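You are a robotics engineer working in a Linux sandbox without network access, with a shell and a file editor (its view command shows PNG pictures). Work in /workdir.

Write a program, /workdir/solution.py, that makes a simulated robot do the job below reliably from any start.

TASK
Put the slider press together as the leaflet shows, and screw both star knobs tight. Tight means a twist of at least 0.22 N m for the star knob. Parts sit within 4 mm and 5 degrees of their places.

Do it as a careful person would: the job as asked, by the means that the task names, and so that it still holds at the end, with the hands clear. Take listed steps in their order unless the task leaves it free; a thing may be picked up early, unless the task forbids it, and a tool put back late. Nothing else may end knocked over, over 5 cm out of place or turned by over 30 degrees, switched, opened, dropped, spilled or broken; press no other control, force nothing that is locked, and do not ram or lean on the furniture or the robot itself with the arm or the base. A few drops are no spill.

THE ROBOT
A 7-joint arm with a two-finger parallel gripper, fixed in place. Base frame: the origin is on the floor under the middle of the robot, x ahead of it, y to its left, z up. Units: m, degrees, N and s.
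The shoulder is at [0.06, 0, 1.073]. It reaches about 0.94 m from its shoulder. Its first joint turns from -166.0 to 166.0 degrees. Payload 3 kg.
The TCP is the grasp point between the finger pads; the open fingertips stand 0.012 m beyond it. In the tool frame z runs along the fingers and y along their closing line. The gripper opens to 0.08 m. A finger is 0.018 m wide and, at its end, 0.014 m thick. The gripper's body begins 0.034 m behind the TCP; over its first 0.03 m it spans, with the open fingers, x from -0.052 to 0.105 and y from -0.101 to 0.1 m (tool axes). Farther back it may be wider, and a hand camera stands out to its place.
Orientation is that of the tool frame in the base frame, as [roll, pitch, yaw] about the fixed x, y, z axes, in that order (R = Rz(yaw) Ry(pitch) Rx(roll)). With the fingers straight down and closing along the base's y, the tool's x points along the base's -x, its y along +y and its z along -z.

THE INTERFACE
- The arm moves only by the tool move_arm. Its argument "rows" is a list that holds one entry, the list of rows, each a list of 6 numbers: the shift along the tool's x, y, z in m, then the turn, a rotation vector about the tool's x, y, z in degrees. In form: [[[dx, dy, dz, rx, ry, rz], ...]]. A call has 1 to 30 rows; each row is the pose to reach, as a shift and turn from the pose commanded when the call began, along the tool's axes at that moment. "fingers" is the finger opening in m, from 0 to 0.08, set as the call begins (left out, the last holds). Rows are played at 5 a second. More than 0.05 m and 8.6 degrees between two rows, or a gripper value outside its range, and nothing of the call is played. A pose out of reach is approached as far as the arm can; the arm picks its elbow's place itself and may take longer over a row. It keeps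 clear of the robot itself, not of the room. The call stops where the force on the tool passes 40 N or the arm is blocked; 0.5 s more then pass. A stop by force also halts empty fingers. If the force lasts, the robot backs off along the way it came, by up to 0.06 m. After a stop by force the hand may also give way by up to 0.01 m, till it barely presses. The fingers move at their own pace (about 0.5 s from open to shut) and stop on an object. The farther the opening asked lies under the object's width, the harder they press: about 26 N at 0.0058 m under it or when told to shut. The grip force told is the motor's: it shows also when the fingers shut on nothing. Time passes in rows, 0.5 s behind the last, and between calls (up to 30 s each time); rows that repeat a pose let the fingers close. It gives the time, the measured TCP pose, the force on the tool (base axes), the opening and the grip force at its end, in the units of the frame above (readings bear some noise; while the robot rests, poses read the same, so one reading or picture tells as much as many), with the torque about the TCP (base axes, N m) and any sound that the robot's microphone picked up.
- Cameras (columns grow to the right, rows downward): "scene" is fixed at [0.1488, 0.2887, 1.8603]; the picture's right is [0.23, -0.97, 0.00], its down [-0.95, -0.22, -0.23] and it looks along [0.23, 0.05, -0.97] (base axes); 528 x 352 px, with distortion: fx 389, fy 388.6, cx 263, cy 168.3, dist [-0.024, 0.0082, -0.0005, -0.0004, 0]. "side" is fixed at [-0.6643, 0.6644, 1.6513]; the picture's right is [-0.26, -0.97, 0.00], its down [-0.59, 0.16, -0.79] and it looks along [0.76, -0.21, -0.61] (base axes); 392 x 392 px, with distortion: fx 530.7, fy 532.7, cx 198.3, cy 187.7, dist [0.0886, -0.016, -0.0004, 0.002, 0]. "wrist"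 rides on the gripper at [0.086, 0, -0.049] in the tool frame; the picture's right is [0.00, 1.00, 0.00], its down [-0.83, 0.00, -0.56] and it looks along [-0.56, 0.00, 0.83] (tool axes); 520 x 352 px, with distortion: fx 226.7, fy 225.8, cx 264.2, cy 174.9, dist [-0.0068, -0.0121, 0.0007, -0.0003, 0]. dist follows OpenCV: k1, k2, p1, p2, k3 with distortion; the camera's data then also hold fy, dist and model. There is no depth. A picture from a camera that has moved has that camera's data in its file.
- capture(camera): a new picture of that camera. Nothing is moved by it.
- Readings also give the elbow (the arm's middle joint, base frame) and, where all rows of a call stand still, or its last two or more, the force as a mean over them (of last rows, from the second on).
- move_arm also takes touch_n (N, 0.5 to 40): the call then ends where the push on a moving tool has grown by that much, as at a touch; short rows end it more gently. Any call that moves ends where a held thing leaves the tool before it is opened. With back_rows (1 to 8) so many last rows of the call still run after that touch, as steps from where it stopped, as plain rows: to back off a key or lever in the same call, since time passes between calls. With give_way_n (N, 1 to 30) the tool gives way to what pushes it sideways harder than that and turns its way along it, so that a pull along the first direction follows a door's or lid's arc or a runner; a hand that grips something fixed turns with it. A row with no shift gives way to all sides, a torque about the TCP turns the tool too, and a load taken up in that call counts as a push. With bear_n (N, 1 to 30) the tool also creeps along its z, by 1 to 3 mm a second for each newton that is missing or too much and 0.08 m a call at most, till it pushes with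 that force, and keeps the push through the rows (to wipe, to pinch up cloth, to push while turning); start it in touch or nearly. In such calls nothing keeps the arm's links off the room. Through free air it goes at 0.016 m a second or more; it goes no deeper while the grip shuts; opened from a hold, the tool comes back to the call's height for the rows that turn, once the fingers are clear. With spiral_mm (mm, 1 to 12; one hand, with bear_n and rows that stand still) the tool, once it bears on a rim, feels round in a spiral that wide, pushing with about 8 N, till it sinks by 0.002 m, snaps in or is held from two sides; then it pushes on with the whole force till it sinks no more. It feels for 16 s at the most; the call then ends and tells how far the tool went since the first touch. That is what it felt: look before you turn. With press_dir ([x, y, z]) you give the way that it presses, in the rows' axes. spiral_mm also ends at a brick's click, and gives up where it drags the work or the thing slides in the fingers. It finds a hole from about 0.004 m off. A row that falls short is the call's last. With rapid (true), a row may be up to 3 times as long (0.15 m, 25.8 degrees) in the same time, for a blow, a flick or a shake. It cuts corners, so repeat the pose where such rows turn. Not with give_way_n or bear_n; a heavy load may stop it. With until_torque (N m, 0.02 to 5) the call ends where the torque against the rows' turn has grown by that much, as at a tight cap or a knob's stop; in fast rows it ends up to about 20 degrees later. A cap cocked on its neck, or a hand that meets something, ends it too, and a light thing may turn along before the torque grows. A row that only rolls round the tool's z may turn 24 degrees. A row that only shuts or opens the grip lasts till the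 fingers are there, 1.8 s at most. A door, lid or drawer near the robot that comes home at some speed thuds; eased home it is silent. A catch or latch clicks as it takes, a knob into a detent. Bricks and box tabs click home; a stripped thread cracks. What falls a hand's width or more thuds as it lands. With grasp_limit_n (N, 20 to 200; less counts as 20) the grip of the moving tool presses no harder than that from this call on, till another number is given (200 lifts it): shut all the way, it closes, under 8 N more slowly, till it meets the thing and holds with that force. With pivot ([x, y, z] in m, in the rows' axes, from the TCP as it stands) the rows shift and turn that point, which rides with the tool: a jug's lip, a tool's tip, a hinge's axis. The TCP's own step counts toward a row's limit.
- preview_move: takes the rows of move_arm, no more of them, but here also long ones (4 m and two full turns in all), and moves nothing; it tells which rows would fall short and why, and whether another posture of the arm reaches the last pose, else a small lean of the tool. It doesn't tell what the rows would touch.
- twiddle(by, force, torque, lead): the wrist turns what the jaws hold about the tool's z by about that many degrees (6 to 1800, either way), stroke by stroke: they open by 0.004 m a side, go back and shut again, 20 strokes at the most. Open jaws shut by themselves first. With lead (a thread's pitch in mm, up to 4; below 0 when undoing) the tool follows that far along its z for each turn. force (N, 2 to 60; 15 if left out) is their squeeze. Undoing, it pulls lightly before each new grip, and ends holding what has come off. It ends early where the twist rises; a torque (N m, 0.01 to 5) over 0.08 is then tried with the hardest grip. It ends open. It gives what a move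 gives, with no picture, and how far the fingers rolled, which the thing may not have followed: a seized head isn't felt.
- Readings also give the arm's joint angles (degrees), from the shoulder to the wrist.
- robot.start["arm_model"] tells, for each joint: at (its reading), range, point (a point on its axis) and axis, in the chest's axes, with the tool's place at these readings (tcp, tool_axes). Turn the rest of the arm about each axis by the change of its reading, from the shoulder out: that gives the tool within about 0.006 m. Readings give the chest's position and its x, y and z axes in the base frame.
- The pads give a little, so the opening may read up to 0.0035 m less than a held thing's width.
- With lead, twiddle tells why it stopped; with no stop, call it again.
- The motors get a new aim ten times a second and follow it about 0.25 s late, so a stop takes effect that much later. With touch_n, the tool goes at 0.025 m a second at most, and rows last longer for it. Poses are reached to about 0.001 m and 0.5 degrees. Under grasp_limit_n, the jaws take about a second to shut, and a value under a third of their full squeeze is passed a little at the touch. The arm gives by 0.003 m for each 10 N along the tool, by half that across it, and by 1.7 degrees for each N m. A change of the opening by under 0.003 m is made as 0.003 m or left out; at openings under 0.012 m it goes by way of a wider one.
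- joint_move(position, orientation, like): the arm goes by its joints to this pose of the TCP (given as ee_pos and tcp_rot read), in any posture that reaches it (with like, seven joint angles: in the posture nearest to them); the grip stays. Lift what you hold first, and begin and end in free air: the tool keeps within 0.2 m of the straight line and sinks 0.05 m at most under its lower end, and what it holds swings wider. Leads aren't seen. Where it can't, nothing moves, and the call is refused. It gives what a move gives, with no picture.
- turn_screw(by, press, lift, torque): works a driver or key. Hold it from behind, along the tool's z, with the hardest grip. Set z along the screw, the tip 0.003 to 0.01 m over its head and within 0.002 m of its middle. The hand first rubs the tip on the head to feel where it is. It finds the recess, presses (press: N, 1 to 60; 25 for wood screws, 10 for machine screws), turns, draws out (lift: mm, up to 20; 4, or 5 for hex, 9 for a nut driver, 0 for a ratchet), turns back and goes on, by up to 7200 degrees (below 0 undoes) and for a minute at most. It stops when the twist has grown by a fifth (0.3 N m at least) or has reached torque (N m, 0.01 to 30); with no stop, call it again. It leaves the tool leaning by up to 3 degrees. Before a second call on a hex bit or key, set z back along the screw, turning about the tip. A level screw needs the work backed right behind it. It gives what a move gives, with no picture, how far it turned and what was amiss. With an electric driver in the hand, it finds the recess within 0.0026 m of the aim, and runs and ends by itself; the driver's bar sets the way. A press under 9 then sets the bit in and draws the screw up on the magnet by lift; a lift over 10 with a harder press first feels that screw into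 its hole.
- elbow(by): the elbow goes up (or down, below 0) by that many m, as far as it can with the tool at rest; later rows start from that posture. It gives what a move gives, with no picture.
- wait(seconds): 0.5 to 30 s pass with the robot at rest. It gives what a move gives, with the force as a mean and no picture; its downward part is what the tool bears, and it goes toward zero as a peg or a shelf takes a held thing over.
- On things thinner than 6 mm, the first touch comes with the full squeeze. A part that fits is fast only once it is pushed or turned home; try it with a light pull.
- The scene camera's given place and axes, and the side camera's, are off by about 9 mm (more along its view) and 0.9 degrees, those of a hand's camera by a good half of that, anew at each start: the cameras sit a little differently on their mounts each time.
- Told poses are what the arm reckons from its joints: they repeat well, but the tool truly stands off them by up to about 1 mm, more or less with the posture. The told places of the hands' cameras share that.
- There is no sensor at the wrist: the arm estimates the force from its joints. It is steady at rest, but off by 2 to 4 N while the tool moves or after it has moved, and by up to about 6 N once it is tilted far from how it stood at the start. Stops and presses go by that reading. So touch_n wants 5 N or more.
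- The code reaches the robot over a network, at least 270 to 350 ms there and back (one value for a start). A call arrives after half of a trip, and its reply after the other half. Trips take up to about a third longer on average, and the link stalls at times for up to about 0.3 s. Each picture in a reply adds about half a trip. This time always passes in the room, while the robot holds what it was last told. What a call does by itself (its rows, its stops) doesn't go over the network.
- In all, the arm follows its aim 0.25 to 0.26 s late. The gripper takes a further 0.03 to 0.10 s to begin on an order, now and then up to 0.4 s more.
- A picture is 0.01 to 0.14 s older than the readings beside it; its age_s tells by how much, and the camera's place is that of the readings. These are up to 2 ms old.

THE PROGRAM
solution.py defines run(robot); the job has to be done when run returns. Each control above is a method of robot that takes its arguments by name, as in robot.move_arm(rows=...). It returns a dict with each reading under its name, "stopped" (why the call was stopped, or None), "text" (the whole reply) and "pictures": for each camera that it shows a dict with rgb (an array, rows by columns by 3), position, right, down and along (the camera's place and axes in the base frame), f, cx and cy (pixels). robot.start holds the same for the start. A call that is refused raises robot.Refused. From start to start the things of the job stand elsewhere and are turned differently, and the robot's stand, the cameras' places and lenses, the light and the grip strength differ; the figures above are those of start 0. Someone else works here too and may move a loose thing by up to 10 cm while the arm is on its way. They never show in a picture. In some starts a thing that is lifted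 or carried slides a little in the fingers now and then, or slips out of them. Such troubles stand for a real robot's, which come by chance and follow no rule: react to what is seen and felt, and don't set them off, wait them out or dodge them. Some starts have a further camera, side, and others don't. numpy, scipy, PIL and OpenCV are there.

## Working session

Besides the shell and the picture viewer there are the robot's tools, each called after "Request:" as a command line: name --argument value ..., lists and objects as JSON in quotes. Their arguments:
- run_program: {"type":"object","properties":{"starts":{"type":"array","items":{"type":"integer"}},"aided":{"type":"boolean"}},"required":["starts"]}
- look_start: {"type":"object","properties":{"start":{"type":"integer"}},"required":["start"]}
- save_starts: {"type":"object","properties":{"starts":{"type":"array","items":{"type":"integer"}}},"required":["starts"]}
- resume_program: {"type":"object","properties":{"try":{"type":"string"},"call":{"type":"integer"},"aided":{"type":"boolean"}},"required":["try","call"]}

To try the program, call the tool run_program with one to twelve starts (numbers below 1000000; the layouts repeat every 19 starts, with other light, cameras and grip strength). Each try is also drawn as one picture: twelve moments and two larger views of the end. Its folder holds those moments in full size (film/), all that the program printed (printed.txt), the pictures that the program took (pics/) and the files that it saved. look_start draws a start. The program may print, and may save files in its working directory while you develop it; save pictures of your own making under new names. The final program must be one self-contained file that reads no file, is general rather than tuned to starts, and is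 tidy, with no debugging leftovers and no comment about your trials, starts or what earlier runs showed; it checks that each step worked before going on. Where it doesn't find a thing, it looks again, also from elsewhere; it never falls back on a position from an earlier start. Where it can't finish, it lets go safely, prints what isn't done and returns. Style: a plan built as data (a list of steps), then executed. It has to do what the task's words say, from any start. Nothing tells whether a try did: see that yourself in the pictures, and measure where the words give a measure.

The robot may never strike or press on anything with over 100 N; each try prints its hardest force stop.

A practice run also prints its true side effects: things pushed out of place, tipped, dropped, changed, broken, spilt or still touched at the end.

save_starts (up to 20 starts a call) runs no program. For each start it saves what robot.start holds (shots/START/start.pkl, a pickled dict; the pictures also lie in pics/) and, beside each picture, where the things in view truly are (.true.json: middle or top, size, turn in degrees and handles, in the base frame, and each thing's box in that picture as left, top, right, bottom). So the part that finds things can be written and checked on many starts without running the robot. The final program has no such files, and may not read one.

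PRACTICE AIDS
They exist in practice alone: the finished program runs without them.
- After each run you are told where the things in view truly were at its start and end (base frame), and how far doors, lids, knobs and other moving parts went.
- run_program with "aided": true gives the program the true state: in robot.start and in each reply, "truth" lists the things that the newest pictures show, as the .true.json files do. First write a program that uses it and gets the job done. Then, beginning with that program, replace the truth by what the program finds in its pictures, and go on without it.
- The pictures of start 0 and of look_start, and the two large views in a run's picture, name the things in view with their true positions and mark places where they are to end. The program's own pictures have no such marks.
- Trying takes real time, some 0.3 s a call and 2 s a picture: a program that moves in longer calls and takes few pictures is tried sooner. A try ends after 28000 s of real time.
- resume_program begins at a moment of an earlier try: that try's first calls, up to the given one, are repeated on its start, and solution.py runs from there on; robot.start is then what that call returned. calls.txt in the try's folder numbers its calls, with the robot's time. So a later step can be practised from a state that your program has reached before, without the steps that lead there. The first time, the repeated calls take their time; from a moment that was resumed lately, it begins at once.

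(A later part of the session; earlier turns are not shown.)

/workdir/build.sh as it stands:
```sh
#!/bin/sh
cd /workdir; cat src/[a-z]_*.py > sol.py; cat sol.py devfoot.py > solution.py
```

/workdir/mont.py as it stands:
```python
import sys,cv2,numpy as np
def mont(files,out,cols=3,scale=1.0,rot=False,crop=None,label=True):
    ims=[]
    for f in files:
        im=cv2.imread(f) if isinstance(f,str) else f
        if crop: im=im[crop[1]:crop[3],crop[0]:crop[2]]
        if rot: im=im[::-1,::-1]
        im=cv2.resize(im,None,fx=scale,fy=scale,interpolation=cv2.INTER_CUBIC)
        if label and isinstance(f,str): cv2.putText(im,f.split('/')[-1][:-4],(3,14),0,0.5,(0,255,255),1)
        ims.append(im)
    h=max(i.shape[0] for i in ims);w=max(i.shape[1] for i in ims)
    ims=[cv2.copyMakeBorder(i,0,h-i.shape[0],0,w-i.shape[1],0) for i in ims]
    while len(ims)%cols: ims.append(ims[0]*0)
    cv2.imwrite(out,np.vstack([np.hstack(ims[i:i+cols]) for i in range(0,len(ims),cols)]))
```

```bash
cd /workdir; cat src/a_model.py src/b_view.py
```

```text
"""Assembles the slider press: finds the parts with the hand camera, seats them by touch, screws the knobs tight."""
from dataclasses import dataclass, field

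import cv2
import numpy as np
from scipy.spatial.transform import Rotation

MM = 0.001
UP = np.array([0.0, 0.0, 1.0])
SHOULDER = np.array([0.06, 0.0, 1.073])
TABLE = 0.740


# ---------------------------------------------------------------- geometry

def turn(axes, degrees):
    return Rotation.from_euler(axes, degrees, degrees=True).as_matrix()


def heading(vector):
    return np.degrees(np.arctan2(vector[1], vector[0]))


def toward(degrees):
    angle = np.radians(degrees)
    return np.stack([np.cos(angle), np.sin(angle), 0 * angle], -1)


def grid(*axes):
    return np.stack(np.meshgrid(*axes, indexing="ij"), -1).reshape(-1, len(axes))


def span(half, step):
    count = int(round(half / step))
    return np.arange(-count, count + 1) * step


@dataclass
class Pose:
    p: np.ndarray = field(default_factory=lambda: np.zeros(3))
    R: np.ndarray = field(default_factory=lambda: np.eye(3))

    def __matmul__(self, other):
        return Pose(self.outer(other.p), self.R @ other.R)

    def inverse(self):
        return Pose(-self.p @ self.R, self.R.T)

    def outer(self, points):
        return points @ self.R.T + self.p

    def inner(self, points):
        return (points - self.p) @ self.R

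    def moved(self, shift, spin=(0, 0, 0)):
        return Pose(self.p + shift, Rotation.from_rotvec(spin).as_matrix() @ self.R)

    @property
    def yaw(self):
        return heading(self.R[:, 0])


def upright(x, y, z, yaw=0.0):
    return Pose(np.array([x, y, z], float), turn("z", yaw))


def slab(start, ray, low, high):
    ray = np.where(abs(ray) < 1e-9, 1e-9, ray)
    a, b = (low - start) / ray, (high - start) / ray
    return np.minimum(a, b), np.maximum(a, b)


def corner_distance(gaps):
    return np.linalg.norm(np.maximum(gaps, 0), axis=-1) + np.minimum(gaps.max(-1), 0)


SKIN = 0.5 * MM


class Round:
    """A cylindrical body in a thing's own frame (sizes in mm); its edges are its two flanks."""

    def __init__(self, radius, low, high, x=0, y=0):
        self.radius, self.low, self.high = radius * MM, low * MM, high * MM
        self.middle = np.array([x, y, 0]) * MM

    def distance(self, points):
        side = np.linalg.norm((points - self.middle)[..., :2], axis=-1) - self.radius
        return corner_distance(np.stack([side, np.maximum(self.low - points[..., 2], points[..., 2] - self.high)], -1))

    def hides(self, points, eye):
        start, ray = (points - self.middle)[:, :2], eye - points
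        a, b = (ray[:, :2] ** 2).sum(1) + 1e-12, (ray[:, :2] * start).sum(1)
        root = np.sqrt(np.maximum(b * b - a * ((start ** 2).sum(1) - (self.radius - SKIN) ** 2), 0))
        first, last = slab(points[:, 2], ray[:, 2], self.low + SKIN, self.high - SKIN)
        return np.maximum(np.maximum(first, (-b - root) / a), 0) < np.minimum(np.minimum(last, (-b + root) / a), 1)

    def edge(self, eye):
        sight = (eye - self.middle)[:2]
        spread = np.degrees(np.arccos(self.radius / max(self.radius, np.linalg.norm(sight))))
        side, z = grid([-spread, spread], np.arange(self.low + 3 * MM, self.high - 2 * MM, 4 * MM)).T
        return self.middle + self.radius * toward(heading(sight) + side) + z[:, None] * UP, np.tile(UP, (len(z), 1))


class Block:
    """A box-shaped body in a thing's own frame (spans in mm), leaning back by some degrees."""

    def __init__(self, x, y, z, lean=0):
        self.low, self.high = np.sort(np.array([x, y, z], float)).T * MM
        self.axes = turn("x", -lean)

    def distance(self, points):
        points = points @ self.axes
        return corner_distance(np.maximum(self.low - points, points - self.high))

    def hides(self, points, eye):
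        first, last = slab(points @ self.axes, (eye - points) @ self.axes, self.low + SKIN, self.high - SKIN)
        return np.maximum(first.max(1), 0) < np.minimum(last.min(1), 1)


class Circle:
    """A level circular edge, six-lobed for a star (sizes in mm)."""

    def __init__(self, radius, z, x=0, y=0, lobes=0):
        angle = np.linspace(0, 360, int(10 + radius * (2.4 if lobes else 1.3)), endpoint=False)
        wave = np.radians(6 * angle)[:, None]
        reach = radius + lobes * np.cos(wave)
        self.points = (np.array([x, y, z]) + reach * toward(angle)) * MM
        self.along = toward(angle + 90) - 6 * lobes * np.sin(wave) / reach * toward(angle)

    def edge(self, eye):
        return self.points, self.along


class Path(Circle):
    """Straight edges from corner to corner (in mm), sampled short of the corners."""

    def __init__(self, *corners):
        points, along = [], []
        for start, end in zip(np.array(corners[:-1], float), np.array(corners[1:], float)):
            length = np.linalg.norm(end - start)
            shares = np.linspace(0.05, 0.95, int(length / 6))[:, None]
            points.append(start + shares * (end - start))
            along.append(0 * shares + (end - start) / length)
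        self.points, self.along = np.vstack(points) * MM, np.vstack(along)


def frame(x, y, z):
    return Path((x, y, z), (-x, y, z), (-x, -y, z), (x, -y, z), (x, y, z))


def hoop(radius, *heights):
    angle, z = grid(np.arange(0, 360, 30), heights).T
    return (radius * toward(angle) + z[:, None] * UP) * MM


def sheet(x, y, z):
    return grid(np.linspace(-x, x, 7), np.linspace(-y, y, 7), [z]) * MM


# ---------------------------------------------------------------- the things

@dataclass(eq=False)
class Kind:
    """What a thing looks like. The first edge is the one to search by; the patch shows the thing's colour."""
    name: str
    bodies: list
    edges: list = ()
    colour: str = ""
    patch: np.ndarray = None
    period: int = 0


PEGS = [(44, 43), (44, -43), (-44, 43), (-44, -43)]
POSTS = [(103.5, 0), (-103.5, 0)]
SHAFTS = [Round(4.8, 18, 84, *at) for at in POSTS] + [Round(3.9, 84, 107, *at) for at in POSTS]

BASE = Kind("base", [Block((-123.6, 123.6), (-83.6, 83.6), (0, 17)), *[Round(5, 18, 23, *at) for at in PEGS], *SHAFTS],
            [frame(123.6, 83.6, 16.7), *[Circle(5, 22.5, *at) for at in PEGS], *[Circle(5, 18.2, *at) for at in PEGS], *SHAFTS],
            "steel", sheet(112, 72, 18), 180)
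DISC = Kind("floor disc", [Round(25.6, 0, 11.6)], [Circle(25.5, 11.4), Circle(25.5, 0.4), Round(25.5, 0, 12)], "white", hoop(17, 12))
RING = Kind("ring", [Round(29.6, 0, 38)], [Circle(29.5, 37.6), Circle(29.7, 0.3), Round(29.6, 0, 38)], "red", hoop(28.5, 12, 26))
PUNCH = Kind("punch", [Round(25.5, 0, 9), Round(12, 9, 45), Round(6, 45, 69)],
             [Circle(25.5, 8.8), Circle(25.3, 0.4), Circle(11.9, 44.4), Round(12, 9, 45), Round(5.8, 45, 64)],
             "steel", np.vstack([hoop(19, 9), hoop(7, 30)]))
SLEEVE = Kind("sleeve", [Round(10.3, 0, 62)], [Circle(10.3, 61.6), Circle(10.3, 0.3), Circle(5.8, 61.6), Round(10.2, 0, 62)],
              "brass", hoop(7, 12, 28, 44))
PLATE = Kind("pressure plate", [Block((-118.7, 118.7), (-57.7, 57.7), (0, 10)), Round(12, 10, 29), Round(14, 29, 45)],
             [frame(118.7, 57.7, 9.8), *[Circle(7, 10, *at) for at in PEGS], *[Circle(5.7, 10, *at) for at in POSTS],
              Circle(13.7, 44.6), Round(12.2, 10, 29), Round(14, 29, 45)], "black", sheet(105, 48, 10), 180)
KNOB = Kind("star knob", [Round(15, 8, 22), Round(10, 0, 8)], [Circle(16.1, 21.6, lobes=1.4), Circle(16.2, 8.4, lobes=1.4), Circle(4.3, 22)],
            "blue", hoop(10, 21), 60)
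RIMS = [body for s in (-1, 1) for body in (Block((s * 128, s * 133), (-162, 162), (0, 12)), Block((-133, 133), (s * 157, s * 162), (0, 12)))]
PINS = [Round(4, 0, 18, s * x, s * -108) for x in (-30, 92) for s in (-1, 1)]
GREY_TRAY = Kind("grey tray", RIMS, [frame(133, 162, 12)], "grey", sheet(120, 150, 4), 180)
TEAL_TRAY = Kind("teal tray", RIMS + PINS, [frame(133, 162, 12)], "teal", sheet(120, 150, 4), 180)
LEAFLET = Kind("leaflet", [Block((-300, 300), (0, 120), (0, 300), lean=26)], [Path((-210, 0, 1), (210, 0, 1))],
               "paper", grid(np.arange(-200, 201, 25), [-1], [6, 12, 100]) @ turn("x", -27).T * MM, 180)


def finger_bodies(opening):
    half = opening / MM / 2
    shape = [(9.5, 0.5, 17, -14, 13), (12, 1, 30, -45, -4), (12, 1, 60, -45, -16)]
    return [Block((-x, x), (s * (half + near), s * (half + far)), (low, high)) for x, near, far, low, high in shape for s in (-1, 1)]


@dataclass(eq=False)
class Thing:
    """A thing at a pose. Its riders are things that sit on it, with poses in its frame."""
    kind: Kind
    pose: Pose
    riders: list = field(default_factory=list)

    def pieces(self):
        return [(self.kind, self.pose)] + [(rider.kind, self.pose @ rider.pose) for rider in self.riders]

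    def hides(self, points, eye):
        local = [(kind, pose.inner(points), pose.inner(eye)) for kind, pose in self.pieces()]
        return np.any([body.hides(*ray) for kind, *ray in local for body in kind.bodies], 0)

    def distance(self, points):
        local = [(kind, pose.inner(points)) for kind, pose in self.pieces()]
        return np.min([body.distance(inside) for kind, inside in local for body in kind.bodies], 0)

    def outline(self, view, others=()):
        """The edge points that the view can see, with the image normal of each."""
        points, along = [], []
        for kind, pose in self.pieces():
            for places, directions in (edge.edge(pose.inner(view.camera.p)) for edge in kind.edges):
                points.append(pose.outer(places))
                along.append(directions @ pose.R.T)
        points, along = np.vstack(points), np.vstack(along)
        seen = view.shows(points, {self, *others})
        points, along = points[seen], along[seen]
        tangent = view.project(points + 0.1 * MM * along) - view.project(points)
        return points, tangent[:, ::-1] * [1, -1] / np.linalg.norm(tangent, axis=1, keepdims=True)


# ---------------------------------------------------------------- pictures

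def sample(image, uv):
    flat = uv.reshape(-1, 2)
    padded = np.zeros((len(flat) // 1024 * 1024 + 1024, 2), np.float32)
    padded[:len(flat)] = flat
    values = cv2.remap(image, padded.reshape(-1, 1024, 2), None, cv2.INTER_LINEAR, borderMode=cv2.BORDER_REPLICATE)
    return values.reshape(len(padded), -1)[:len(flat)].reshape(uv.shape[:-1] + image.shape[2:])


def ramp(value, zero, one):
    return np.clip((value - zero) / (one - zero), 0, 1)


def strength(contrast):
    return contrast ** 2 / (contrast ** 2 + 0.04 ** 2)


# How well a pixel fits each colour, from log red/green, log blue/green and log brightness, all relative to the table top.
COLOURS = {
    "red": lambda r, b, v: ramp(r, 0.35, 0.7) * ramp(b, -0.5, -0.3),
    "blue": lambda r, b, v: ramp(b, 0.45, 0.7),
    "brass": lambda r, b, v: ramp(b, -0.25, -0.5) * ramp(b + 0.9 * r, -0.25, -0.5),
    "steel": lambda r, b, v: ramp(abs(r + 0.14), 0.3, 0.18) * ramp(b - 0.15 * v, 0.03, 0.1) * ramp(v, -1.4, -0.9),
    "paper": lambda r, b, v: COLOURS["steel"](r, b, v) * ramp(v, -0.6, -0.2),
    "white": lambda r, b, v: ramp(abs(r + 0.14), 0.25, 0.15) * ramp(b, 0.0, 0.08) * ramp(v, -0.2, 0.15),
    "black": lambda r, b, v: ramp(abs(r + 0.1), 0.36, 0.22) * ramp(abs(b - 0.18), 0.45, 0.3) * ramp(v, -0.6, -1.0),
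    "grey": lambda r, b, v: ramp(abs(r + 0.16), 0.25, 0.15) * ramp(b - 0.15 * v, 0.14, 0.22),
    "teal": lambda r, b, v: np.maximum(ramp(r, -0.25, -0.4) * ramp(b, 0.6, 0.45), 0.6 * COLOURS["black"](r, b, v)),
}


@dataclass
class Rig:
    """What is learnt about the hand camera: the correction of its told place, and how it renders the table's colour."""
    mount: Pose = field(default_factory=Pose)
    table_tints: list = field(default_factory=list)


class View:
    """One picture, with the pose of the tool when it was taken and how far off things can be made out in it."""

    def __init__(self, picture, tool, opening, rig, sight=0.6):
        axes = np.array([picture["right"], picture["down"], picture["along"]], float).T
        self.told = Pose(np.array(picture["position"], float), Rotation.from_matrix(axes).as_matrix())
        self.tool, self.rig, self.sight = tool, rig, sight
        self.fingers = Thing(Kind("fingers", finger_bodies(opening)), tool)
        self.focal = np.array([picture["f"], picture.get("fy", picture["f"])], float)
        self.centre = np.array([picture["cx"], picture["cy"]], float)
        self.lens = list(picture.get("dist", [0, 0, 0, 0]))[:4]
        self.rgb = np.asarray(picture["rgb"], np.float32)
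        self.size = np.array(self.rgb.shape[1::-1])
        light = cv2.GaussianBlur((self.rgb + 25) ** 2, (0, 0), 0.7)
        level = cv2.GaussianBlur(light.mean(2), (0, 0), 5)[..., None]
        self.slopes = [cv2.Sobel(light, cv2.CV_32F, dx, 1 - dx, scale=1 / 16) / level for dx in (1, 0)]
        self.tone = np.log(cv2.GaussianBlur(self.rgb, (0, 0), 0.8) + 4)
        self.tint = self.tone @ np.float32([[1, 0, 1 / 3], [-1, -1, 1 / 3], [0, 1, 1 / 3]])
        r, b, v = np.moveaxis(self.tint, -1, 0)
        wooden = (r > 0.03) & (r < 0.5) & (b < -0.15) & (b > -0.7) & (v > np.percentile(v, 40))
        if wooden.mean() > 0.15:
            rig.table_tints.append(np.median(self.tint[wooden], 0))

    @property
    def camera(self):
        return self.told @ self.rig.mount

    def project(self, points):
        q = self.camera.inner(points)
        x, y = np.moveaxis(np.clip(q[..., :2] / np.maximum(q[..., 2:], MM), -1.5, 1.5), -1, 0)
        k1, k2, p1, p2 = self.lens
        r2 = x * x + y * y
        radial = 1 + r2 * (k1 + k2 * r2)
        return self.centre + self.focal * np.stack([x * radial + 2 * p1 * x * y + p2 * (r2 + 2 * x * x),
                                                    y * radial + 2 * p2 * x * y + p1 * (r2 + 2 * y * y)], -1)

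    def shows(self, points, things=()):
        """Which points are in the picture, near enough to make out, and hidden by neither the fingers nor the things."""
        uv, eye = self.project(points), self.camera.p
        seen = ((uv > 3) & (uv < self.size - 4)).all(-1) & (np.linalg.norm(points - eye, axis=-1) < self.sight)
        for thing in (self.fingers, *things):
            if seen.any():
                seen[seen] = ~thing.hides(points[seen], eye)
        return seen

    def colour(self, name, points):
        table = np.median(self.rig.table_tints or [(0.2, -0.3, 4.7)], 0)
        return COLOURS[name](*np.moveaxis(sample(self.tint, self.project(points)) - table, -1, 0))

    def contrast(self, uv, normals):
        """How strong an edge with these normals is at these pixels."""
        gx, gy = (sample(slope, uv) for slope in self.slopes)
        nx, ny = normals[..., :1], normals[..., 1:]
        across = np.linalg.norm(gx * nx + gy * ny, axis=-1)
        return np.maximum(across - np.linalg.norm(gx * ny - gy * nx, axis=-1), 0)

    def edge_offsets(self, uv, normals, reach):
        """Distance in pixels along each normal to the best edge nearby, and that edge's strength."""
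        steps = np.arange(-reach - 0.5, reach + 0.75, 0.5)
        gx, gy = (sample(slope, uv[:, None] + steps[:, None] * normals[:, None]) for slope in self.slopes)
        profile = np.linalg.norm(gx * normals[:, None, :1] + gy * normals[:, None, 1:], axis=-1)
        before, here, after = profile[:, :-2], profile[:, 1:-1], profile[:, 2:]
        peaks = here * (here >= before) * (here > after)
        rows, best = np.arange(len(uv)), (peaks * np.exp(-(steps[1:-1] / reach) ** 2)).argmax(1)
        bend = np.minimum(before - 2 * here + after, -1e-6)[rows, best]
        offsets = steps[1:-1][best] + np.clip(0.25 * (before - after)[rows, best] / bend, -0.5, 0.5)
        found = self.contrast(uv + offsets[:, None] * normals, normals)
        return offsets, strength(found) * (peaks[rows, best] > 0)


# ---------------------------------------------------------------- fitting and finding

ON_TABLE = np.array([0.02, 0.02, 0, 0, 0, 0.2])
NEAR, FAR = (4, 3, 2, 1.5, 1.5), (14, 12, 10, 8, 6, 4, 3, 2, 1.5)
MOUNT_SLACK = np.array([0.006, 0.006, 0.006, 0.012, 0.012, 0.012])


def refine(things, views, others=(), slack=ON_TABLE, axes=np.eye(3), mount_slack=0, reaches=NEAR):
    """Moves the things (and the camera mount, given slack) until their outlines lie on the pictures' edges.

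    Slack is the prior spread of the shifts along and the spins about the axes; zero holds one fixed.
    """
    rig = views[0].rig
    spread = np.r_[np.broadcast_to(slack, (len(things), 6)).ravel(), mount_slack * np.ones(6)]
    total = np.zeros(len(spread))
    for reach in reaches:
        matrix, vector = np.eye(len(spread)), -total
        for view in views:
            camera = view.camera
            for k, thing in enumerate(things):
                points, normals = thing.outline(view, [*things, *others])
                if not len(points):
                    continue
                offsets, weights = view.edge_offsets(view.project(points), normals, reach)
                weights = 2 * weights / (1 + (offsets / (0.3 * reach)) ** 2)
                q = camera.inner(points)
                pull = normals * view.focal / q[:, 2:]
                pull = np.c_[pull, -(pull * q[:, :2]).sum(1) / q[:, 2]]
                push = pull @ camera.R.T
                index = np.r_[6 * k:6 * k + 6, -6:0]
                rows = np.c_[push @ axes, np.cross(points - thing.pose.p, push) @ axes, -pull, np.cross(pull, q)] * spread[index]
                matrix[np.ix_(index, index)] += rows.T @ (rows * weights[:, None])
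                vector[index] += rows.T @ (offsets * weights)
        step = np.linalg.solve(matrix, vector)
        total += step
        *changes, last = (step * spread).reshape(-1, 6)
        for thing, change in zip(things, changes):
            thing.pose = thing.pose.moved(axes @ change[:3], axes @ change[3:])
        rig.mount = rig.mount @ Pose().moved(last[:3], last[3:])


def evidence(thing, views, others=()):
    """From 0 to 1: how much of the thing's visible outline lies on edges, and of its patch has its colour."""
    others = [other for other in others if other is not thing] + [Thing(*piece) for piece in thing.pieces()[1:]]
    edges, colours = [np.zeros(5)], [np.zeros(1)]
    for view in views:
        points, normals = thing.outline(view, others)
        if len(points):
            offsets, weights = view.edge_offsets(view.project(points), normals, 1.5)
            edges.append(weights * ramp(abs(offsets), 2, 1))
        patch = thing.pose.outer(thing.kind.patch)
        colours.append(view.colour(thing.kind.colour, patch)[view.shows(patch, others)])
    return np.concatenate(edges).mean() * ramp(np.concatenate(colours).mean(), 0.1, 0.7)


def candidates(kind, views, middle, half, floor, count):
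    """Upright poses in a square about the middle where the kind's first edge and its colour show, best first."""
    edge = kind.edges[0]
    extent = np.linalg.norm(edge.points[:, :2], axis=1).max()
    cell = max(2 * MM, extent / 45)
    steps = span(half + extent, cell)
    points = grid(middle[0] + steps, middle[1] + steps, [floor + edge.points[0, 2]])
    shape = (len(steps), len(steps))
    votes, cover = np.zeros(shape, np.complex64), np.zeros(shape, np.float32)
    for view in views:
        seen = view.shows(points)
        flat = np.zeros((len(points), 3), np.float32)
        flat[seen] = sample(view.tone, view.project(points[seen]))
        seen = cv2.erode(seen.reshape(shape).astype(np.uint8), np.ones((3, 3)))
        gx, gy = (cv2.Sobel(flat.reshape(*shape, 3), cv2.CV_32F, 1 - dx, dx, scale=1 / 8) for dx in (1, 0))
        doubled = ((gx + 1j * gy) ** 2).sum(2)
        votes += seen * doubled / (abs(doubled) + 0.06 ** 2)
        cover += seen
    votes /= np.maximum(cover, 1)
    best, best_yaw = np.full(shape, -1.0), np.zeros(shape)
    radius = int(extent / cell) + 1
    for yaw in heading(middle - SHOULDER) - 90 + span(kind.period / 2, np.degrees(1.5 * cell / extent)):
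        at = np.round((edge.points @ turn("z", yaw).T)[:, :2] / cell).astype(int) + radius
        kernel = np.zeros((2 * radius + 1,) * 2, np.complex64)
        np.add.at(kernel, tuple(at.T), -np.exp(2j * np.radians(heading(edge.along.T) + yaw)) / len(at))
        score = sum(cv2.filter2D(part(votes).copy(), -1, part(kernel).copy(), borderType=cv2.BORDER_CONSTANT) for part in (np.real, np.imag))
        best_yaw[score > best] = yaw
        best = np.maximum(best, score)
    peaks = np.flatnonzero((best == cv2.dilate(best, np.ones((5, 5)))) & (best > 0.15))
    peaks = peaks[abs(points[peaks, :2] - middle[:2]).max(1) <= half]
    poses = [upright(*points[k, :2], floor, best_yaw.flat[k]) for k in peaks]
    if not poses:
        return []
    patches = np.array([pose.outer(kind.patch) for pose in poses])
    seen = np.array([view.shows(patches) for view in views])
    colour = (seen * [view.colour(kind.colour, patches) for view in views]).sum((0, 2)) / (seen.sum((0, 2)) + 1)
    score = best.flat[peaks] * colour
    return [poses[k] for k in np.argsort(-score)[:count] if score[k] > 0.08]


def align(thing, views, poses, others=()):
    """Gives the thing that one of many poses near its own whose outline and colour suit the pictures best."""
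    places, axes = np.array([pose.p for pose in poses])[:, None], np.array([pose.R.T for pose in poses])
    edges, colours = np.zeros(len(poses)), [np.zeros((len(poses), 1))]
    for view in views:
        points, normals = thing.outline(view, others)
        if len(points):
            edges += np.sqrt(view.contrast(view.project(thing.pose.inner(points) @ axes + places), normals).clip(0, 0.2)).sum(1)
            seen = view.shows(thing.pose.outer(thing.kind.patch), others)
            colours.append(view.colour(thing.kind.colour, thing.kind.patch[seen] @ axes + places))
    thing.pose = poses[np.argmax(edges * (0.3 + np.hstack(colours).mean(1)))]


def settle(thing, views, others=(), slack=ON_TABLE):
    """Fits a standing thing that is known to within some 6 mm."""
    yaws = {0: [0], 60: span(25, 5)}.get(thing.kind.period, span(1.5, 0.5))
    shifts = span(6 * MM, (1.5 if thing.kind.period else 1) * MM)
    align(thing, views, [thing.pose.moved([x, y, 0], np.radians(yaw) * UP) for x, y, yaw in grid(shifts, shifts, yaws)], others)
    refine([thing], views, others, slack, reaches=NEAR[1:])
```

```bash
cd /workdir; cat src/c_arm.py src/d_bench.py
```

```text
# ---------------------------------------------------------------- the arm

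CAMERA_PLACE = np.array([0.086, 0.0, -0.049])
CAMERA_AXIS = np.array([-0.562, 0.0, 0.827])
FINGERS_DOWN = turn("y", 180)
ROLL_RANGE = (-85, 180)


class Trouble(Exception):
    """A step did not go as it should."""


def hand_axes(facing, tilt=0.0):
    """Fingers down, the camera looking along the facing; tilt swings the fingertips that way too."""
    return turn("z", facing) @ turn("y", -tilt) @ FINGERS_DOWN


def facing_of(tool):
    """The tool's facing, as the one of its equal angles that the last joint can turn to."""
    middle = heading(tool.p - SHOULDER) + np.mean(ROLL_RANGE)
    return (heading(tool.R[:, 1]) - 90 - middle + 180) % 360 - 180 + middle


def roll_is_free(tool):
    return ROLL_RANGE[0] <= facing_of(tool) - heading(tool.p - SHOULDER) <= ROLL_RANGE[1]


def path(start, goal, step):
    """Poses on the straight way to the goal, rolling the way round that the last joint allows."""
    facings = facing_of(start), facing_of(goal)
    leans = [turn("z", -facing) @ pose.R for facing, pose in zip(facings, (start, goal))]
    swing = Rotation.from_matrix(leans[1] @ leans[0].T).as_rotvec()
    angle = abs(facings[1] - facings[0]) + np.degrees(np.linalg.norm(swing))
    count = int(max(np.linalg.norm(goal.p - start.p) / step, angle / 8)) + 1
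    return [Pose(start.p + share * (goal.p - start.p),
                 turn("z", np.interp(share, (0, 1), facings)) @ Rotation.from_rotvec(share * swing).as_matrix() @ leans[0])
            for share in np.arange(1, count + 1) / count]


def hand_points(opening):
    """Points over the underside of the hand in the tool frame, and the extra room that each is to be given."""
    half = opening / MM / 2
    profile = [(0, -6), (0, 3), (0, 12), (7, 12), (14, 12), (16, 3), (19, -5), (26, -13), (33, -20), (40, -27)]
    fingers = [(x, side * (half + y), z) for x in (-9, -3, 3, 9) for y, z in profile for side in (-1, 1)]
    body = np.vstack([grid(span(35, 7), span(105, 7), [-34]), grid(np.arange(42, 106, 7), span(28, 7), [-34]),
                      grid([-53, -47, -41], span(35, 7), [-34]), grid([-53, 105], span(28, 14), [-64, -100]),
                      grid(span(35, 35), [-105, 105], [-64, -100])])
    return np.vstack([fingers, body]) * MM, np.r_[np.zeros(len(fingers)), np.full(len(body), 3 * MM)]


class Arm:
    """The robot's controls in terms of poses. Positions are kept in the frame of the hand camera's told places."""

    def __init__(self, robot):
        self.robot, self.reading, self.rig = robot, robot.start, Rig()
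        self.offsets = []
        model = robot.start["arm_model"]
        shoulder, _, _, elbow, wrist, _, _ = np.array(model["point"])
        self.stretch = np.linalg.norm(elbow - shoulder) + np.linalg.norm(wrist - elbow)
        hand = np.array(model["tcp"]) - wrist
        self.hand_length = abs(hand @ model["axis"][6])
        self.hand_offset = np.sqrt(hand @ hand - self.hand_length ** 2)

    @property
    def tool(self):
        offset = np.mean(self.offsets[-8:], 0) if self.offsets else 0
        return Pose(np.array(self.reading["ee_pos"]) + offset, turn("xyz", self.reading["tcp_rot"]))

    @property
    def opening(self):
        return self.reading["grip_width"]

    def spare_reach(self, tool):
        to_shoulder = tool.inner(SHOULDER)
        return self.stretch - np.hypot(to_shoulder[2] + self.hand_length, np.hypot(*to_shoulder[:2]) - self.hand_offset)

    def move(self, goal, step=0.045, **options):
        """Goes straight to the goal; returns why the robot stopped on the way, if it did."""
        poses = path(self.tool, goal, step)
        per_call = 30 if abs(facing_of(goal) - facing_of(self.tool)) < 150 else 15
        for first in range(0, len(poses), per_call):
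            steps = [self.tool.inverse() @ pose for pose in poses[first:first + per_call]]
            rows = [[*map(float, s.p), *map(float, Rotation.from_matrix(s.R).as_rotvec(degrees=True))] for s in steps]
            self.reading = self.robot.move_arm(rows=[rows], **options)
            if self.reading["stopped"]:
                return self.reading["stopped"]
        return None

    def go(self, goal, **options):
        """A move that has to arrive."""
        stopped = self.move(goal, **options)
        if stopped or np.linalg.norm(self.tool.p - goal.p) > 6 * MM:
            raise Trouble(stopped or "the arm fell short of its aim")

    def rise(self, z):
        if z > self.tool.p[2] + MM:
            self.go(self.tool.moved((z - self.tool.p[2]) * UP), step=0.03)

    def grip(self, opening):
        self.reading = self.robot.move_arm(rows=[[[0.0] * 6] * 3], fingers=float(opening))

    def twiddle(self, **options):
        self.reading = self.robot.twiddle(**options)
        return self.reading["stopped"]

    def look(self):
        self.reading = self.robot.capture(camera="wrist")
        picture = self.reading["pictures"]["wrist"]
        self.offsets.append(np.array(picture["position"]) - self.tool.R @ CAMERA_PLACE - self.reading["ee_pos"])
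        return View(picture, self.tool, self.opening, self.rig)


# ---------------------------------------------------------------- what is on the table

TRAY_FLOOR = 4 * MM
CARRY = TABLE + 0.125
OVERHEAD = TABLE + 0.3
SEEN = 0.45


def overlap(a, b):
    reach = min(np.linalg.norm(thing.kind.edges[0].points[:, :2], axis=1).min() for thing in (a, b))
    return any(one.distance(np.r_[other.pose.p[:2], one.pose.p[2] + 5 * MM]) < 0.6 * reach for one, other in ((a, b), (b, a)))


class Bench:
    """What the robot knows of the table: the base with what is seated on it, the fixtures and the loose parts."""

    def __init__(self):
        self.base, self.fixtures, self.loose = None, [], []

    @property
    def things(self):
        return ([self.base] if self.base else []) + self.fixtures + self.loose

    @property
    def trays(self):
        return [thing for thing in self.fixtures if thing.kind is not LEAFLET]

    def floor(self, point):
        """The height of what a part at this point stands on."""
        if self.base.kind.bodies[0].distance(self.base.pose.inner(point) * [1, 1, 0] + 5 * MM * UP) < 0:
            return TABLE + 18 * MM
        return TABLE + TRAY_FLOOR * any((abs(tray.pose.inner(point)[:2]) < [0.13, 0.16]).all() for tray in self.trays)

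    def clearance(self, tools, opening, load=None):
        """For each tool pose, the room between the things and the hand, or the load (points in the tool frame) too."""
        points, margins = hand_points(opening)
        if load is not None:
            points, margins = np.vstack([points, load]), np.r_[margins, np.zeros(len(load))]
        points = np.array([tool.outer(points) for tool in tools])
        room = points[..., 2] - TABLE + 10 * MM * (margins == 0)
        for thing in self.things:
            near = np.linalg.norm(points - thing.pose.p, axis=-1) < (0.1 if thing in self.loose and not thing.kind.period else 0.5)
            room[near] = np.minimum(room[near], thing.distance(points[near]))
        return (room - margins).min(1)

    def best(self, kind, views, middle, half, riders=(), yaw=0.0):
        """The one large thing of this kind near the middle, or None."""
        found = []
        for pose in candidates(kind, views, middle, half, TABLE, 2):
            flipped = kind is BASE and np.cos(np.radians(pose.yaw - yaw)) < 0
            found.append(Thing(kind, pose @ upright(0, 0, 0, 180 * flipped), list(riders)))
            settle(found[-1], views)
        scores = [evidence(thing, views) for thing in found]
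        return found[np.argmax(scores)] if found and max(scores) > 0.35 else None

    def find_fixtures(self, views, kinds=(LEAFLET, GREY_TRAY, TEAL_TRAY)):
        found = (self.best(kind, views, self.base.pose.p, 0.5) for kind in kinds)
        self.fixtures = [thing for thing in found if thing]

    def find_parts(self, views, wanted):
        """Takes stock of the loose parts; returns the kinds of which fewer than wanted were found."""
        guesses = []
        for kind, count in wanted.items():
            for pose in candidates(kind, views, self.base.pose.p, 0.7, TABLE + TRAY_FLOOR / 2, 2 * count + 8):
                part = Thing(kind, upright(*pose.p[:2], self.floor(pose.p), pose.yaw))
                if not overlap(part, self.base):
                    settle(part, views, [self.base])
                    guesses.append((evidence(part, views, [self.base]), part))
        self.loose = []
        for score, part in sorted(guesses, key=lambda guess: -guess[0]):
            if score > SEEN and len(self.parts(part.kind)) < wanted[part.kind] and not any(overlap(part, other) for other in self.loose):
                self.loose.append(part)
        return [kind for kind, count in wanted.items() if len(self.parts(kind)) < count]

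    def parts(self, kind):
        return [part for part in self.loose if part.kind is kind]

    def confirm(self, thing, views, others=(), slack=ON_TABLE):
        """Fits a known thing to new views; keeps the new pose only if the thing shows there."""
        others, before = [other for other in (*self.things, *others) if other is not thing], thing.pose
        settle(thing, views, others, slack)
        if evidence(thing, views, others) > SEEN:
            return True
        thing.pose = before
        return False

    def something_moved(self, view):
        """Whether a loose part that the view should show well is no longer in its place."""
        for part in self.loose:
            in_sight = view.shows(part.pose.outer(part.kind.edges[0].points), [t for t in self.things if t is not part]).mean()
            if in_sight > 0.9 and np.linalg.norm(part.pose.p - view.camera.p) < 0.3:
                copy = Thing(part.kind, part.pose)
                others = [thing for thing in self.things if thing is not part]
                refine([copy], [view], others)
                if evidence(copy, [view], others) < SEEN / 2:
                    return True
        return False
```

```bash
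cd /workdir; cat src/e_job.py devfoot.py dev.py
```

```text
# ---------------------------------------------------------------- the plan

@dataclass
class Grip:
    """How a kind of part is handled (in mm): the TCP's height over its foot, its width there, how far it slides home."""
    height: float
    width: float
    entry: float


GRIPS = {DISC: Grip(14.5, 51, 6), RING: Grip(35, 59, 12), PUNCH: Grip(42, 24, 26), SLEEVE: Grip(57, 20, 89),
         PLATE: Grip(37, 28, 27), KNOB: Grip(18, 35, 17)}


@dataclass
class Step:
    """Seat one part with its foot at this place of the base (in mm); the last of the way may be a thread."""
    kind: Kind
    seat: tuple
    thread: float = 0


PLAN = [*[Step(DISC, (*at, 18)) for at in PEGS],
        *[Step(RING, (*at, 18)) for at in PEGS],
        *[Step(PUNCH, (*at, 30)) for at in PEGS],
        *[Step(SLEEVE, (*at, 18)) for at in POSTS],
        Step(PLATE, (0, 0, 80)),
        *[Step(KNOB, (*at, 90), thread=8) for at in POSTS]]

ATTEMPTS = 5
HOVER = 0.07
TOUCH = 8
PITCH = 1.25
TIGHT = 0.3
STROKE = 120


# ---------------------------------------------------------------- doing it

class Job:
    def __init__(self, robot):
        self.arm, self.bench = Arm(robot), Bench()
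        self.remaining = list(PLAN)
        self.held = None

    # Moving about

    def load(self):
        """The outline of the held part as points in the tool frame."""
        if self.held:
            foot = self.held.kind.edges[0].points * [1, 1, 0]
            return self.held.pose.outer(np.vstack([foot, foot / 2]))
        return None

    def travel(self, goal, opening=None):
        """Up, across and down to the goal, no higher than it takes to pass over everything."""
        arm, load = self.arm, self.load()
        width = arm.opening if opening is None else opening
        lowest = hand_points(width)[0] if load is None else np.vstack([hand_points(width)[0], load])
        z = max(CARRY - min((lowest @ pose.R.T)[:, 2].min() for pose in (arm.tool, goal)), goal.p[2])
        level = lambda pose: Pose(np.r_[pose.p[:2], z], pose.R)
        while z < OVERHEAD and self.bench.clearance(path(level(arm.tool), level(goal), 0.015), width, load).min() < 12 * MM:
            z += 0.01
        arm.rise(z)
        arm.go(level(goal), **({} if opening is None else {"fingers": float(opening)}))
        if z > goal.p[2] + MM:
            arm.go(goal, step=0.03)

    def look_at(self, target, swing=0, tilt=-8, distance=0.37):
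        """A view of the target, the camera facing away from the robot but for the swing."""
        axes = hand_axes(heading(target - SHOULDER) + swing, tilt)
        pose = Pose(target - axes @ (distance * CAMERA_AXIS + CAMERA_PLACE), axes)
        while self.arm.spare_reach(pose) < 0.02:
            pose = pose.moved(-0.01 * toward(heading(pose.p - SHOULDER)))
        while self.bench.clearance([pose], 0.08)[0] < 0.025:
            pose = pose.moved(0.01 * UP)
        self.travel(pose, 0.08)
        return self.arm.look()

    # Finding things

    def find_base(self):
        """Looks for the base where it last was, then bearing by bearing all round; returns the view that shows it."""
        bench, known = self.bench, self.bench.base
        spots = [np.r_[SHOULDER[:2], TABLE] + 0.6 * toward(bearing) for bearing in (0, 35, 70, -35, 105, -70, 18, 52)]
        for spot in ([known.pose.p] if known else []) + spots:
            view = self.look_at(spot)
            base = bench.best(BASE, [view], spot, 0.25, *((known.riders, known.pose.yaw) if known else ()))
            if base:
                bench.base = base
                return view
        raise Trouble("the base is nowhere to be seen")

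    def survey(self):
        """Finds everything afresh; the first time, this also finds out how the camera sits on the hand."""
        bench, first = self.bench, self.bench.base is None
        self.arm.rise(OVERHEAD)
        views = [self.find_base()]
        middle = bench.base.pose.p
        ahead, aside = (toward(heading(middle - SHOULDER) + angle) for angle in (0, 90))
        views += [self.look_at(middle + shift * aside) for shift in (-0.44, -0.22, 0.02, 0.22, 0.44)]
        if first:
            bench.find_fixtures(views, [LEAFLET])
            views += [self.look_at(middle, *angle) for angle in ((-80, 0, 0.26), (0, -22, 0.27), (85, 0, 0.26), (170, -20, 0.28))]
            refine([bench.base], views, mount_slack=MOUNT_SLACK, reaches=FAR)
        bench.find_fixtures(views)
        wanted = {step.kind: sum(other.kind is step.kind for other in self.remaining) for step in self.remaining}
        missing = bench.find_parts(views, wanted)
        for swing, depth in ((60, 0.08), (-50, -0.08)):
            if missing:
                views += [self.look_at(middle + shift * aside + depth * ahead, swing, -15) for shift in (-0.5, -0.25, 0, 0.25, 0.5)]
                missing = bench.find_parts(views, wanted)
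        refine([bench.base, *bench.loose], views, mount_slack=MOUNT_SLACK * first, reaches=NEAR)
        if missing:
            print("not found:", ", ".join(kind.name for kind in missing))

    # Choosing how to hold the hand

    def choose(self, tools, opening, effort=0):
        """The index and merit of the tool pose with the most room and reach to spare, for the least turning."""
        arm = self.arm
        reach = np.array([min(arm.spare_reach(tool), arm.spare_reach(tool.moved(HOVER * UP))) for tool in tools])
        usable = np.flatnonzero((reach > 6 * MM) & [roll_is_free(tool) for tool in tools])
        if not len(usable):
            return None, -np.inf
        room = self.bench.clearance([tools[k] for k in usable], opening) / MM
        roll = np.array([abs(facing_of(tools[k]) - heading(tools[k].p - SHOULDER) - 20) for k in usable])
        merit = 3 * np.minimum(room, 4) + np.minimum(room, 9) + np.minimum(reach[usable] / MM, 18) / 2 - roll / 60
        merit = np.where(room > 0.5, merit - np.broadcast_to(effort, len(tools))[usable], -np.inf)
        return usable[merit.argmax()], merit.max()

    def plan_grasp(self, part):
        """The tool pose to take the part with, tilted only where the arm would not reach otherwise."""
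        grip = GRIPS[part.kind]
        facings = part.pose.yaw + np.array([-90, 90]) if part.kind is PLATE else np.arange(0, 360, 10)
        tilts = span(36, 4) if self.arm.spare_reach(Pose(part.pose.p, FINGERS_DOWN)) < 0.05 else [0]
        options, tools = grid(facings, tilts), []
        for facing, tilt in options:
            height = grip.height + (part.kind is DISC) * 9 * abs(np.sin(np.radians(tilt)))
            tools.append(Pose(part.pose.p + height * MM * UP, hand_axes(facing, tilt)))
        self.bench.loose.remove(part)
        k, merit = self.choose(tools, (grip.width + 14) * MM, abs(options[:, 1]) / 4)
        self.bench.loose.append(part)
        return (tools[k], merit) if merit > -np.inf else (None, merit)

    def plan_release(self, places, yaw=0.0):
        """The tool pose that stands the held part upright at the best of these places."""
        kind = self.held.kind
        yaws = yaw + (np.array([0, 180]) if kind is PLATE else np.arange(0, 360, 10))
        goals = [upright(*place, angle) for place in places for angle in yaws]
        k, merit = self.choose([goal @ self.held.pose.inverse() for goal in goals], (GRIPS[kind].width + 9) * MM)
        return goals[k] if merit > -np.inf else None

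    # Taking a part

    def fetch(self, kind):
        """Takes a part of this kind into the hand."""
        arm, bench, grip = self.arm, self.bench, GRIPS[kind]
        plans = [(*self.plan_grasp(part), part) for part in bench.parts(kind)]
        grasp, _, part = max(plans, key=lambda plan: plan[1], default=(None, 0, None))
        if grasp is None:
            raise Trouble(f"no {kind.name} can be reached" if plans else f"no {kind.name} is in sight")
        planned = part.pose
        self.travel(grasp.moved(HOVER * UP), (grip.width + 14) * MM)
        view = arm.look()
        if not bench.confirm(part, [view]) or np.linalg.norm(part.pose.p - planned.p) > 5 * MM or bench.something_moved(view):
            raise Trouble("something has been moved")
        grasp = (part.pose @ planned.inverse() @ grasp) if kind is PLATE else grasp.moved(part.pose.p - planned.p)
        arm.go(grasp.moved(0.035 * UP), step=0.015, touch_n=TOUCH + 4)
        arm.go(grasp, step=0.005, touch_n=TOUCH + 4)
        arm.grip(0)
        if abs(arm.opening / MM - grip.width) > 3:
            raise Trouble(f"the fingers did not close on the {kind.name}")
        bench.loose.remove(part)
        self.held = Thing(kind, arm.tool.inverse() @ part.pose)
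        self.held.pose.p[1] = 0

    def check_hold(self, view):
        """Measures how the part lies in the fingers; returns it as it stands in the room."""
        tool, kind = view.tool, self.held.kind
        if abs(self.arm.opening / MM - GRIPS[kind].width) > 4:
            raise Trouble(f"the {kind.name} is no longer held right")
        part = Thing(kind, tool @ self.held.pose)
        refine([part], [view], slack=[3 * MM, 0.5 * MM, 3 * MM, 0.005, 0.03, 0.05], axes=tool.R)
        return part

    # Seating it

    def lower(self, goal, entry, slack):
        """Lowers the held part by touch to the goal, feeling round where it catches; returns whether it got there."""
        arm, tool = self.arm, goal @ self.held.pose.inverse()
        arm.go(tool.moved((entry + 12 * MM) * UP), step=0.02)
        arm.go(tool.moved((entry + 3 * MM) * UP), step=0.01)
        for shift in [np.zeros(3), *(1.8 * MM * toward(np.arange(0, 360, 90))), *(3.2 * MM * toward(np.arange(30, 390, 60)))]:
            if shift.any():
                arm.go(arm.tool.moved(4 * MM * UP))
                arm.go(Pose(np.r_[(tool.p + shift)[:2], arm.tool.p[2]], tool.R))
            arm.move(tool.moved(shift - 4 * MM * UP), step=3.5 * MM, touch_n=TOUCH)
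            if arm.tool.p[2] - tool.p[2] < slack:
                return True
        return False

    def let_go(self):
        width, self.held = GRIPS[self.held.kind].width, None
        self.arm.grip((width + 9) * MM)

    def seat(self, step):
        """Carries the held part to its seat on the base and lets it go there."""
        arm, bench, grip = self.arm, self.bench, GRIPS[step.kind]
        seat = np.array(step.seat) * MM
        goal = self.plan_release([bench.base.pose.outer(seat)], bench.base.pose.yaw)
        if goal is None:
            raise Trouble(f"there is no room to seat the {step.kind.name} as it is held")
        on_base = bench.base.pose.inverse() @ goal
        self.travel((goal @ self.held.pose.inverse()).moved((grip.entry + 25) * MM * UP))
        view = arm.look()
        part = self.check_hold(view)
        if not bench.confirm(bench.base, [view], [part], ON_TABLE / 20):
            raise Trouble("the base has been moved")
        goal = (bench.base.pose @ on_base).moved(step.thread * MM * UP)
        if not self.lower(goal, (grip.entry - step.thread) * MM, (5 if step.thread else 2.5) * MM):
            raise Trouble(f"the {step.kind.name} does not go home")
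        if step.thread:
            self.screw(bench.base.pose.outer(seat))
        else:
            self.let_go()
        bench.base.riders.append(Thing(step.kind, on_base))
        arm.rise(arm.tool.p[2] + HOVER)
        view = arm.look()
        bench.confirm(bench.base, [view], slack=ON_TABLE / 20)

    def screw(self, seat):
        """Turns the knob down stroke by stroke, within a range of facings in which the hand has room."""
        arm, width = self.arm, GRIPS[KNOB].width
        grip_point = np.r_[seat[:2], arm.tool.p[2]]
        sweeps = [[Pose(seat + GRIPS[KNOB].height * MM * UP, hand_axes(start - angle)) for angle in range(0, STROKE + 1, 15)]
                  for start in range(0, 360, 10)]
        sweeps = [sweep for sweep in sweeps if all(map(roll_is_free, sweep))]
        rooms = [min(self.bench.clearance(sweep, (width + 20) * MM).min(), 0.02) for sweep in sweeps]
        start = sweeps[np.argmax(rooms)][0]
        self.let_go()
        for _ in range(30):
            arm.go(Pose(np.r_[seat[:2], grip_point[2]], start.R))
            stopped = arm.twiddle(by=STROKE, lead=PITCH, torque=TIGHT, force=30)
            grip_point[2] = max(grip_point[2] - PITCH * MM * STROKE / 360, start.p[2] - MM)
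            if stopped:
                return
        raise Trouble("the knob does not come tight")

    def work(self):
        self.survey()
        while self.remaining:
            step = self.remaining[0]
            self.fetch(step.kind)
            self.seat(step)
            print("seated", step.kind.name, step.seat)
            self.remaining.pop(0)
        self.arm.rise(OVERHEAD)


def run(robot):
    try:
        Job(robot).work()
    except Trouble as trouble:
        print("not done:", trouble)


# ======== development logging (not part of the final program)
import pickle as _pk, sys as _sys, time as _time
_LOG=[];_TR=open('trace.txt','w') if __name__!='x' else None
def _w(*a):
    print(*a,file=_TR,flush=True)
def _chain():
    f=_sys._getframe(2);n=[]
    while f and f.f_code.co_name not in('run','_run0','work'): n.append(f.f_code.co_name);f=f.f_back
    return '/'.join(x for x in n[::-1] if x[0]!='<')
def _r(a,k=1): return np.round(np.array(a,float),k).tolist()
class _Rob:
    def __init__(s,r): s.r=r;s.start=r.start;s.Refused=r.Refused;s.n=0
    def __getattr__(s,name):
        def call(**kw):
            s.n+=1;l=getattr(s.r,name)(**kw);c=_chain()
            k={a:(b if a!='rows' else '%d:%s'%(len(b[0]),_r(np.array(b[0][-1])*[1000,1000,1000,1,1,1]))) for a,b in kw.items()}
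            _w('#%d t%.0f %s %s %s -> %s %s F%s T%s w%.1f g%.0f j%s %s %s'%(s.n,l['time'],c,name,k,_r(np.array(l['ee_pos'])*1000),l['tcp_rot'],l['contact_force'],l['ft_torque'],l['grip_width']*1000,l['gripper_force'],_r(l['joint angles'],0),l['stopped'] or '',{a:b for a,b in l.items() if a in('fingers rolled','strokes') or 'reach' in a or 'sound' in a or 'heard' in a} or ''))
            return l
        return call
_look=Arm.look
def _dump(t): return t and (t.kind.name,t.pose.p.copy(),t.pose.R.copy(),[_dump(r) for r in t.riders])
def look(self):
    v=_look(self);j=_JOB[0];l=self.reading
    p=dict(l['pictures']['wrist'])
    _LOG.append(dict(tag=_chain(),n=self.robot.n,ee=v.tool.p,rot=l['tcp_rot'],w=l['grip_width'],pic=p,mount=(self.rig.mount.p,self.rig.mount.R),tints=list(self.rig.table_tints),things=[_dump(t) for t in j.bench.things],held=_dump(j.held),truth=l.get('truth')))
    return v
Arm.look=look
_conf=Bench.confirm
def confirm(self,thing,views,*a,**k):
    p=thing.pose;ok=_conf(self,thing,views,*a,**k)
    _w('   confirm',thing.kind.name,ok,'d',_r((thing.pose.p-p.p)*1000,2),'yaw %.2f'%(thing.pose.yaw-p.yaw),'at',_r(thing.pose.p*1000),'ev %.2f'%evidence(thing,views,[*self.things,*(a[0] if a else ())]));return ok
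Bench.confirm=confirm
_ch=Job.check_hold
def check_hold(self,view):
    h=self.held.pose;part=_ch(self,view);n=view.tool.inverse()@part.pose
    _w('   hold',part.kind.name,'was',_r(h.p*1000),'d',_r((n.p-h.p)*1000),'rot',_r(Rotation.from_matrix(n.R@h.R.T).as_rotvec(degrees=True)),'ev %.2f'%evidence(part,[view]));return part
Job.check_hold=check_hold
_JOB=[None];_ji=Job.__init__
def __init__(self,robot): _ji(self,robot);_JOB[0]=self
Job.__init__=__init__
_run0=run
def run(robot):
    try: _run0(_Rob(robot))
    finally: _pk.dump(_LOG,open('log.pkl','wb'))
import pickle,sys,cv2,json,numpy as np
from mont import mont
np.set_printoptions(precision=2,suppress=True,linewidth=170)
def log(s): return pickle.load(open('/workdir/runs/%s_start%d/log.pkl'%('010' if s<10 else '011',s),'rb'))
def start(s): return pickle.load(open(f'/workdir/shots/{s}/start.pkl','rb'))
def truth(s):
    import glob
    out=[]
    for f in glob.glob(f'/workdir/shots/{s}/pics/*.true.json'):
        for t in json.load(open(f))['things']:
            if not any(o['name']==t['name'] and np.allclose(o['centre'],t['centre'],atol=.003) for o in out): out.append(t)
    return out
import sol as S
from sol import *
KINDS={'press base':BASE,'floor disc':DISC,'mould ring':RING,'patty punch':PUNCH,'spacer sleeve':SLEEVE,'pressure plate':PLATE}
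def tool(l): return Pose(np.array(l['ee']),turn('xyz',l['rot']))
def views(L,mount=None):
    rig=Rig(mount or Pose());return [View(l['pic'],tool(l),l['w'],rig) for l in L]
def true_things(s): return [Thing(KINDS[t['name']],upright(*t['centre'][:2],t['foot_top_z'][0],t['yaw'])) for t in truth(s) if t['name'] in KINDS]
def mvec(m): return np.r_[m.p*1000,np.degrees(Rotation.from_matrix(m.R).as_rotvec())]
def draw(v,things,sc=3,box=None,gain=1.3,rot=True):
    im=cv2.resize((255*(v.rgb[...,::-1]/255)**(1/gain)).astype(np.uint8),None,fx=sc,fy=sc,interpolation=cv2.INTER_CUBIC)
    for t in things:
        P,n=t.outline(v,things)
        for u in v.project(P): cv2.circle(im,tuple(int(x) for x in ((u+.5)*sc-.5)*16),14,(0,255,0),-1,cv2.LINE_AA,4)
    if box is not None:
        c,h=box;u=(v.project(np.array(c))*sc).astype(int);h*=sc
        im=cv2.copyMakeBorder(im,2000,2000,2000,2000,0);u=np.clip(u,-1000,3000)+2000;im=im[u[1]-h:u[1]+h,u[0]-h:u[0]+h]
    return im[::-1,::-1].copy() if rot else im
def cal(s):
    M=pickle.load(open('/workdir/cal.pkl','rb'));KN={k.name:k for k in KINDS.values()}
    return views(log(s),Pose(M[s][0],M[s][1])),[Thing(KN[n],Pose(p,R)) for n,p,R in M[s][2]]
```

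```bash
cd /workdir; ./build.sh
```

```text
(no output)
```

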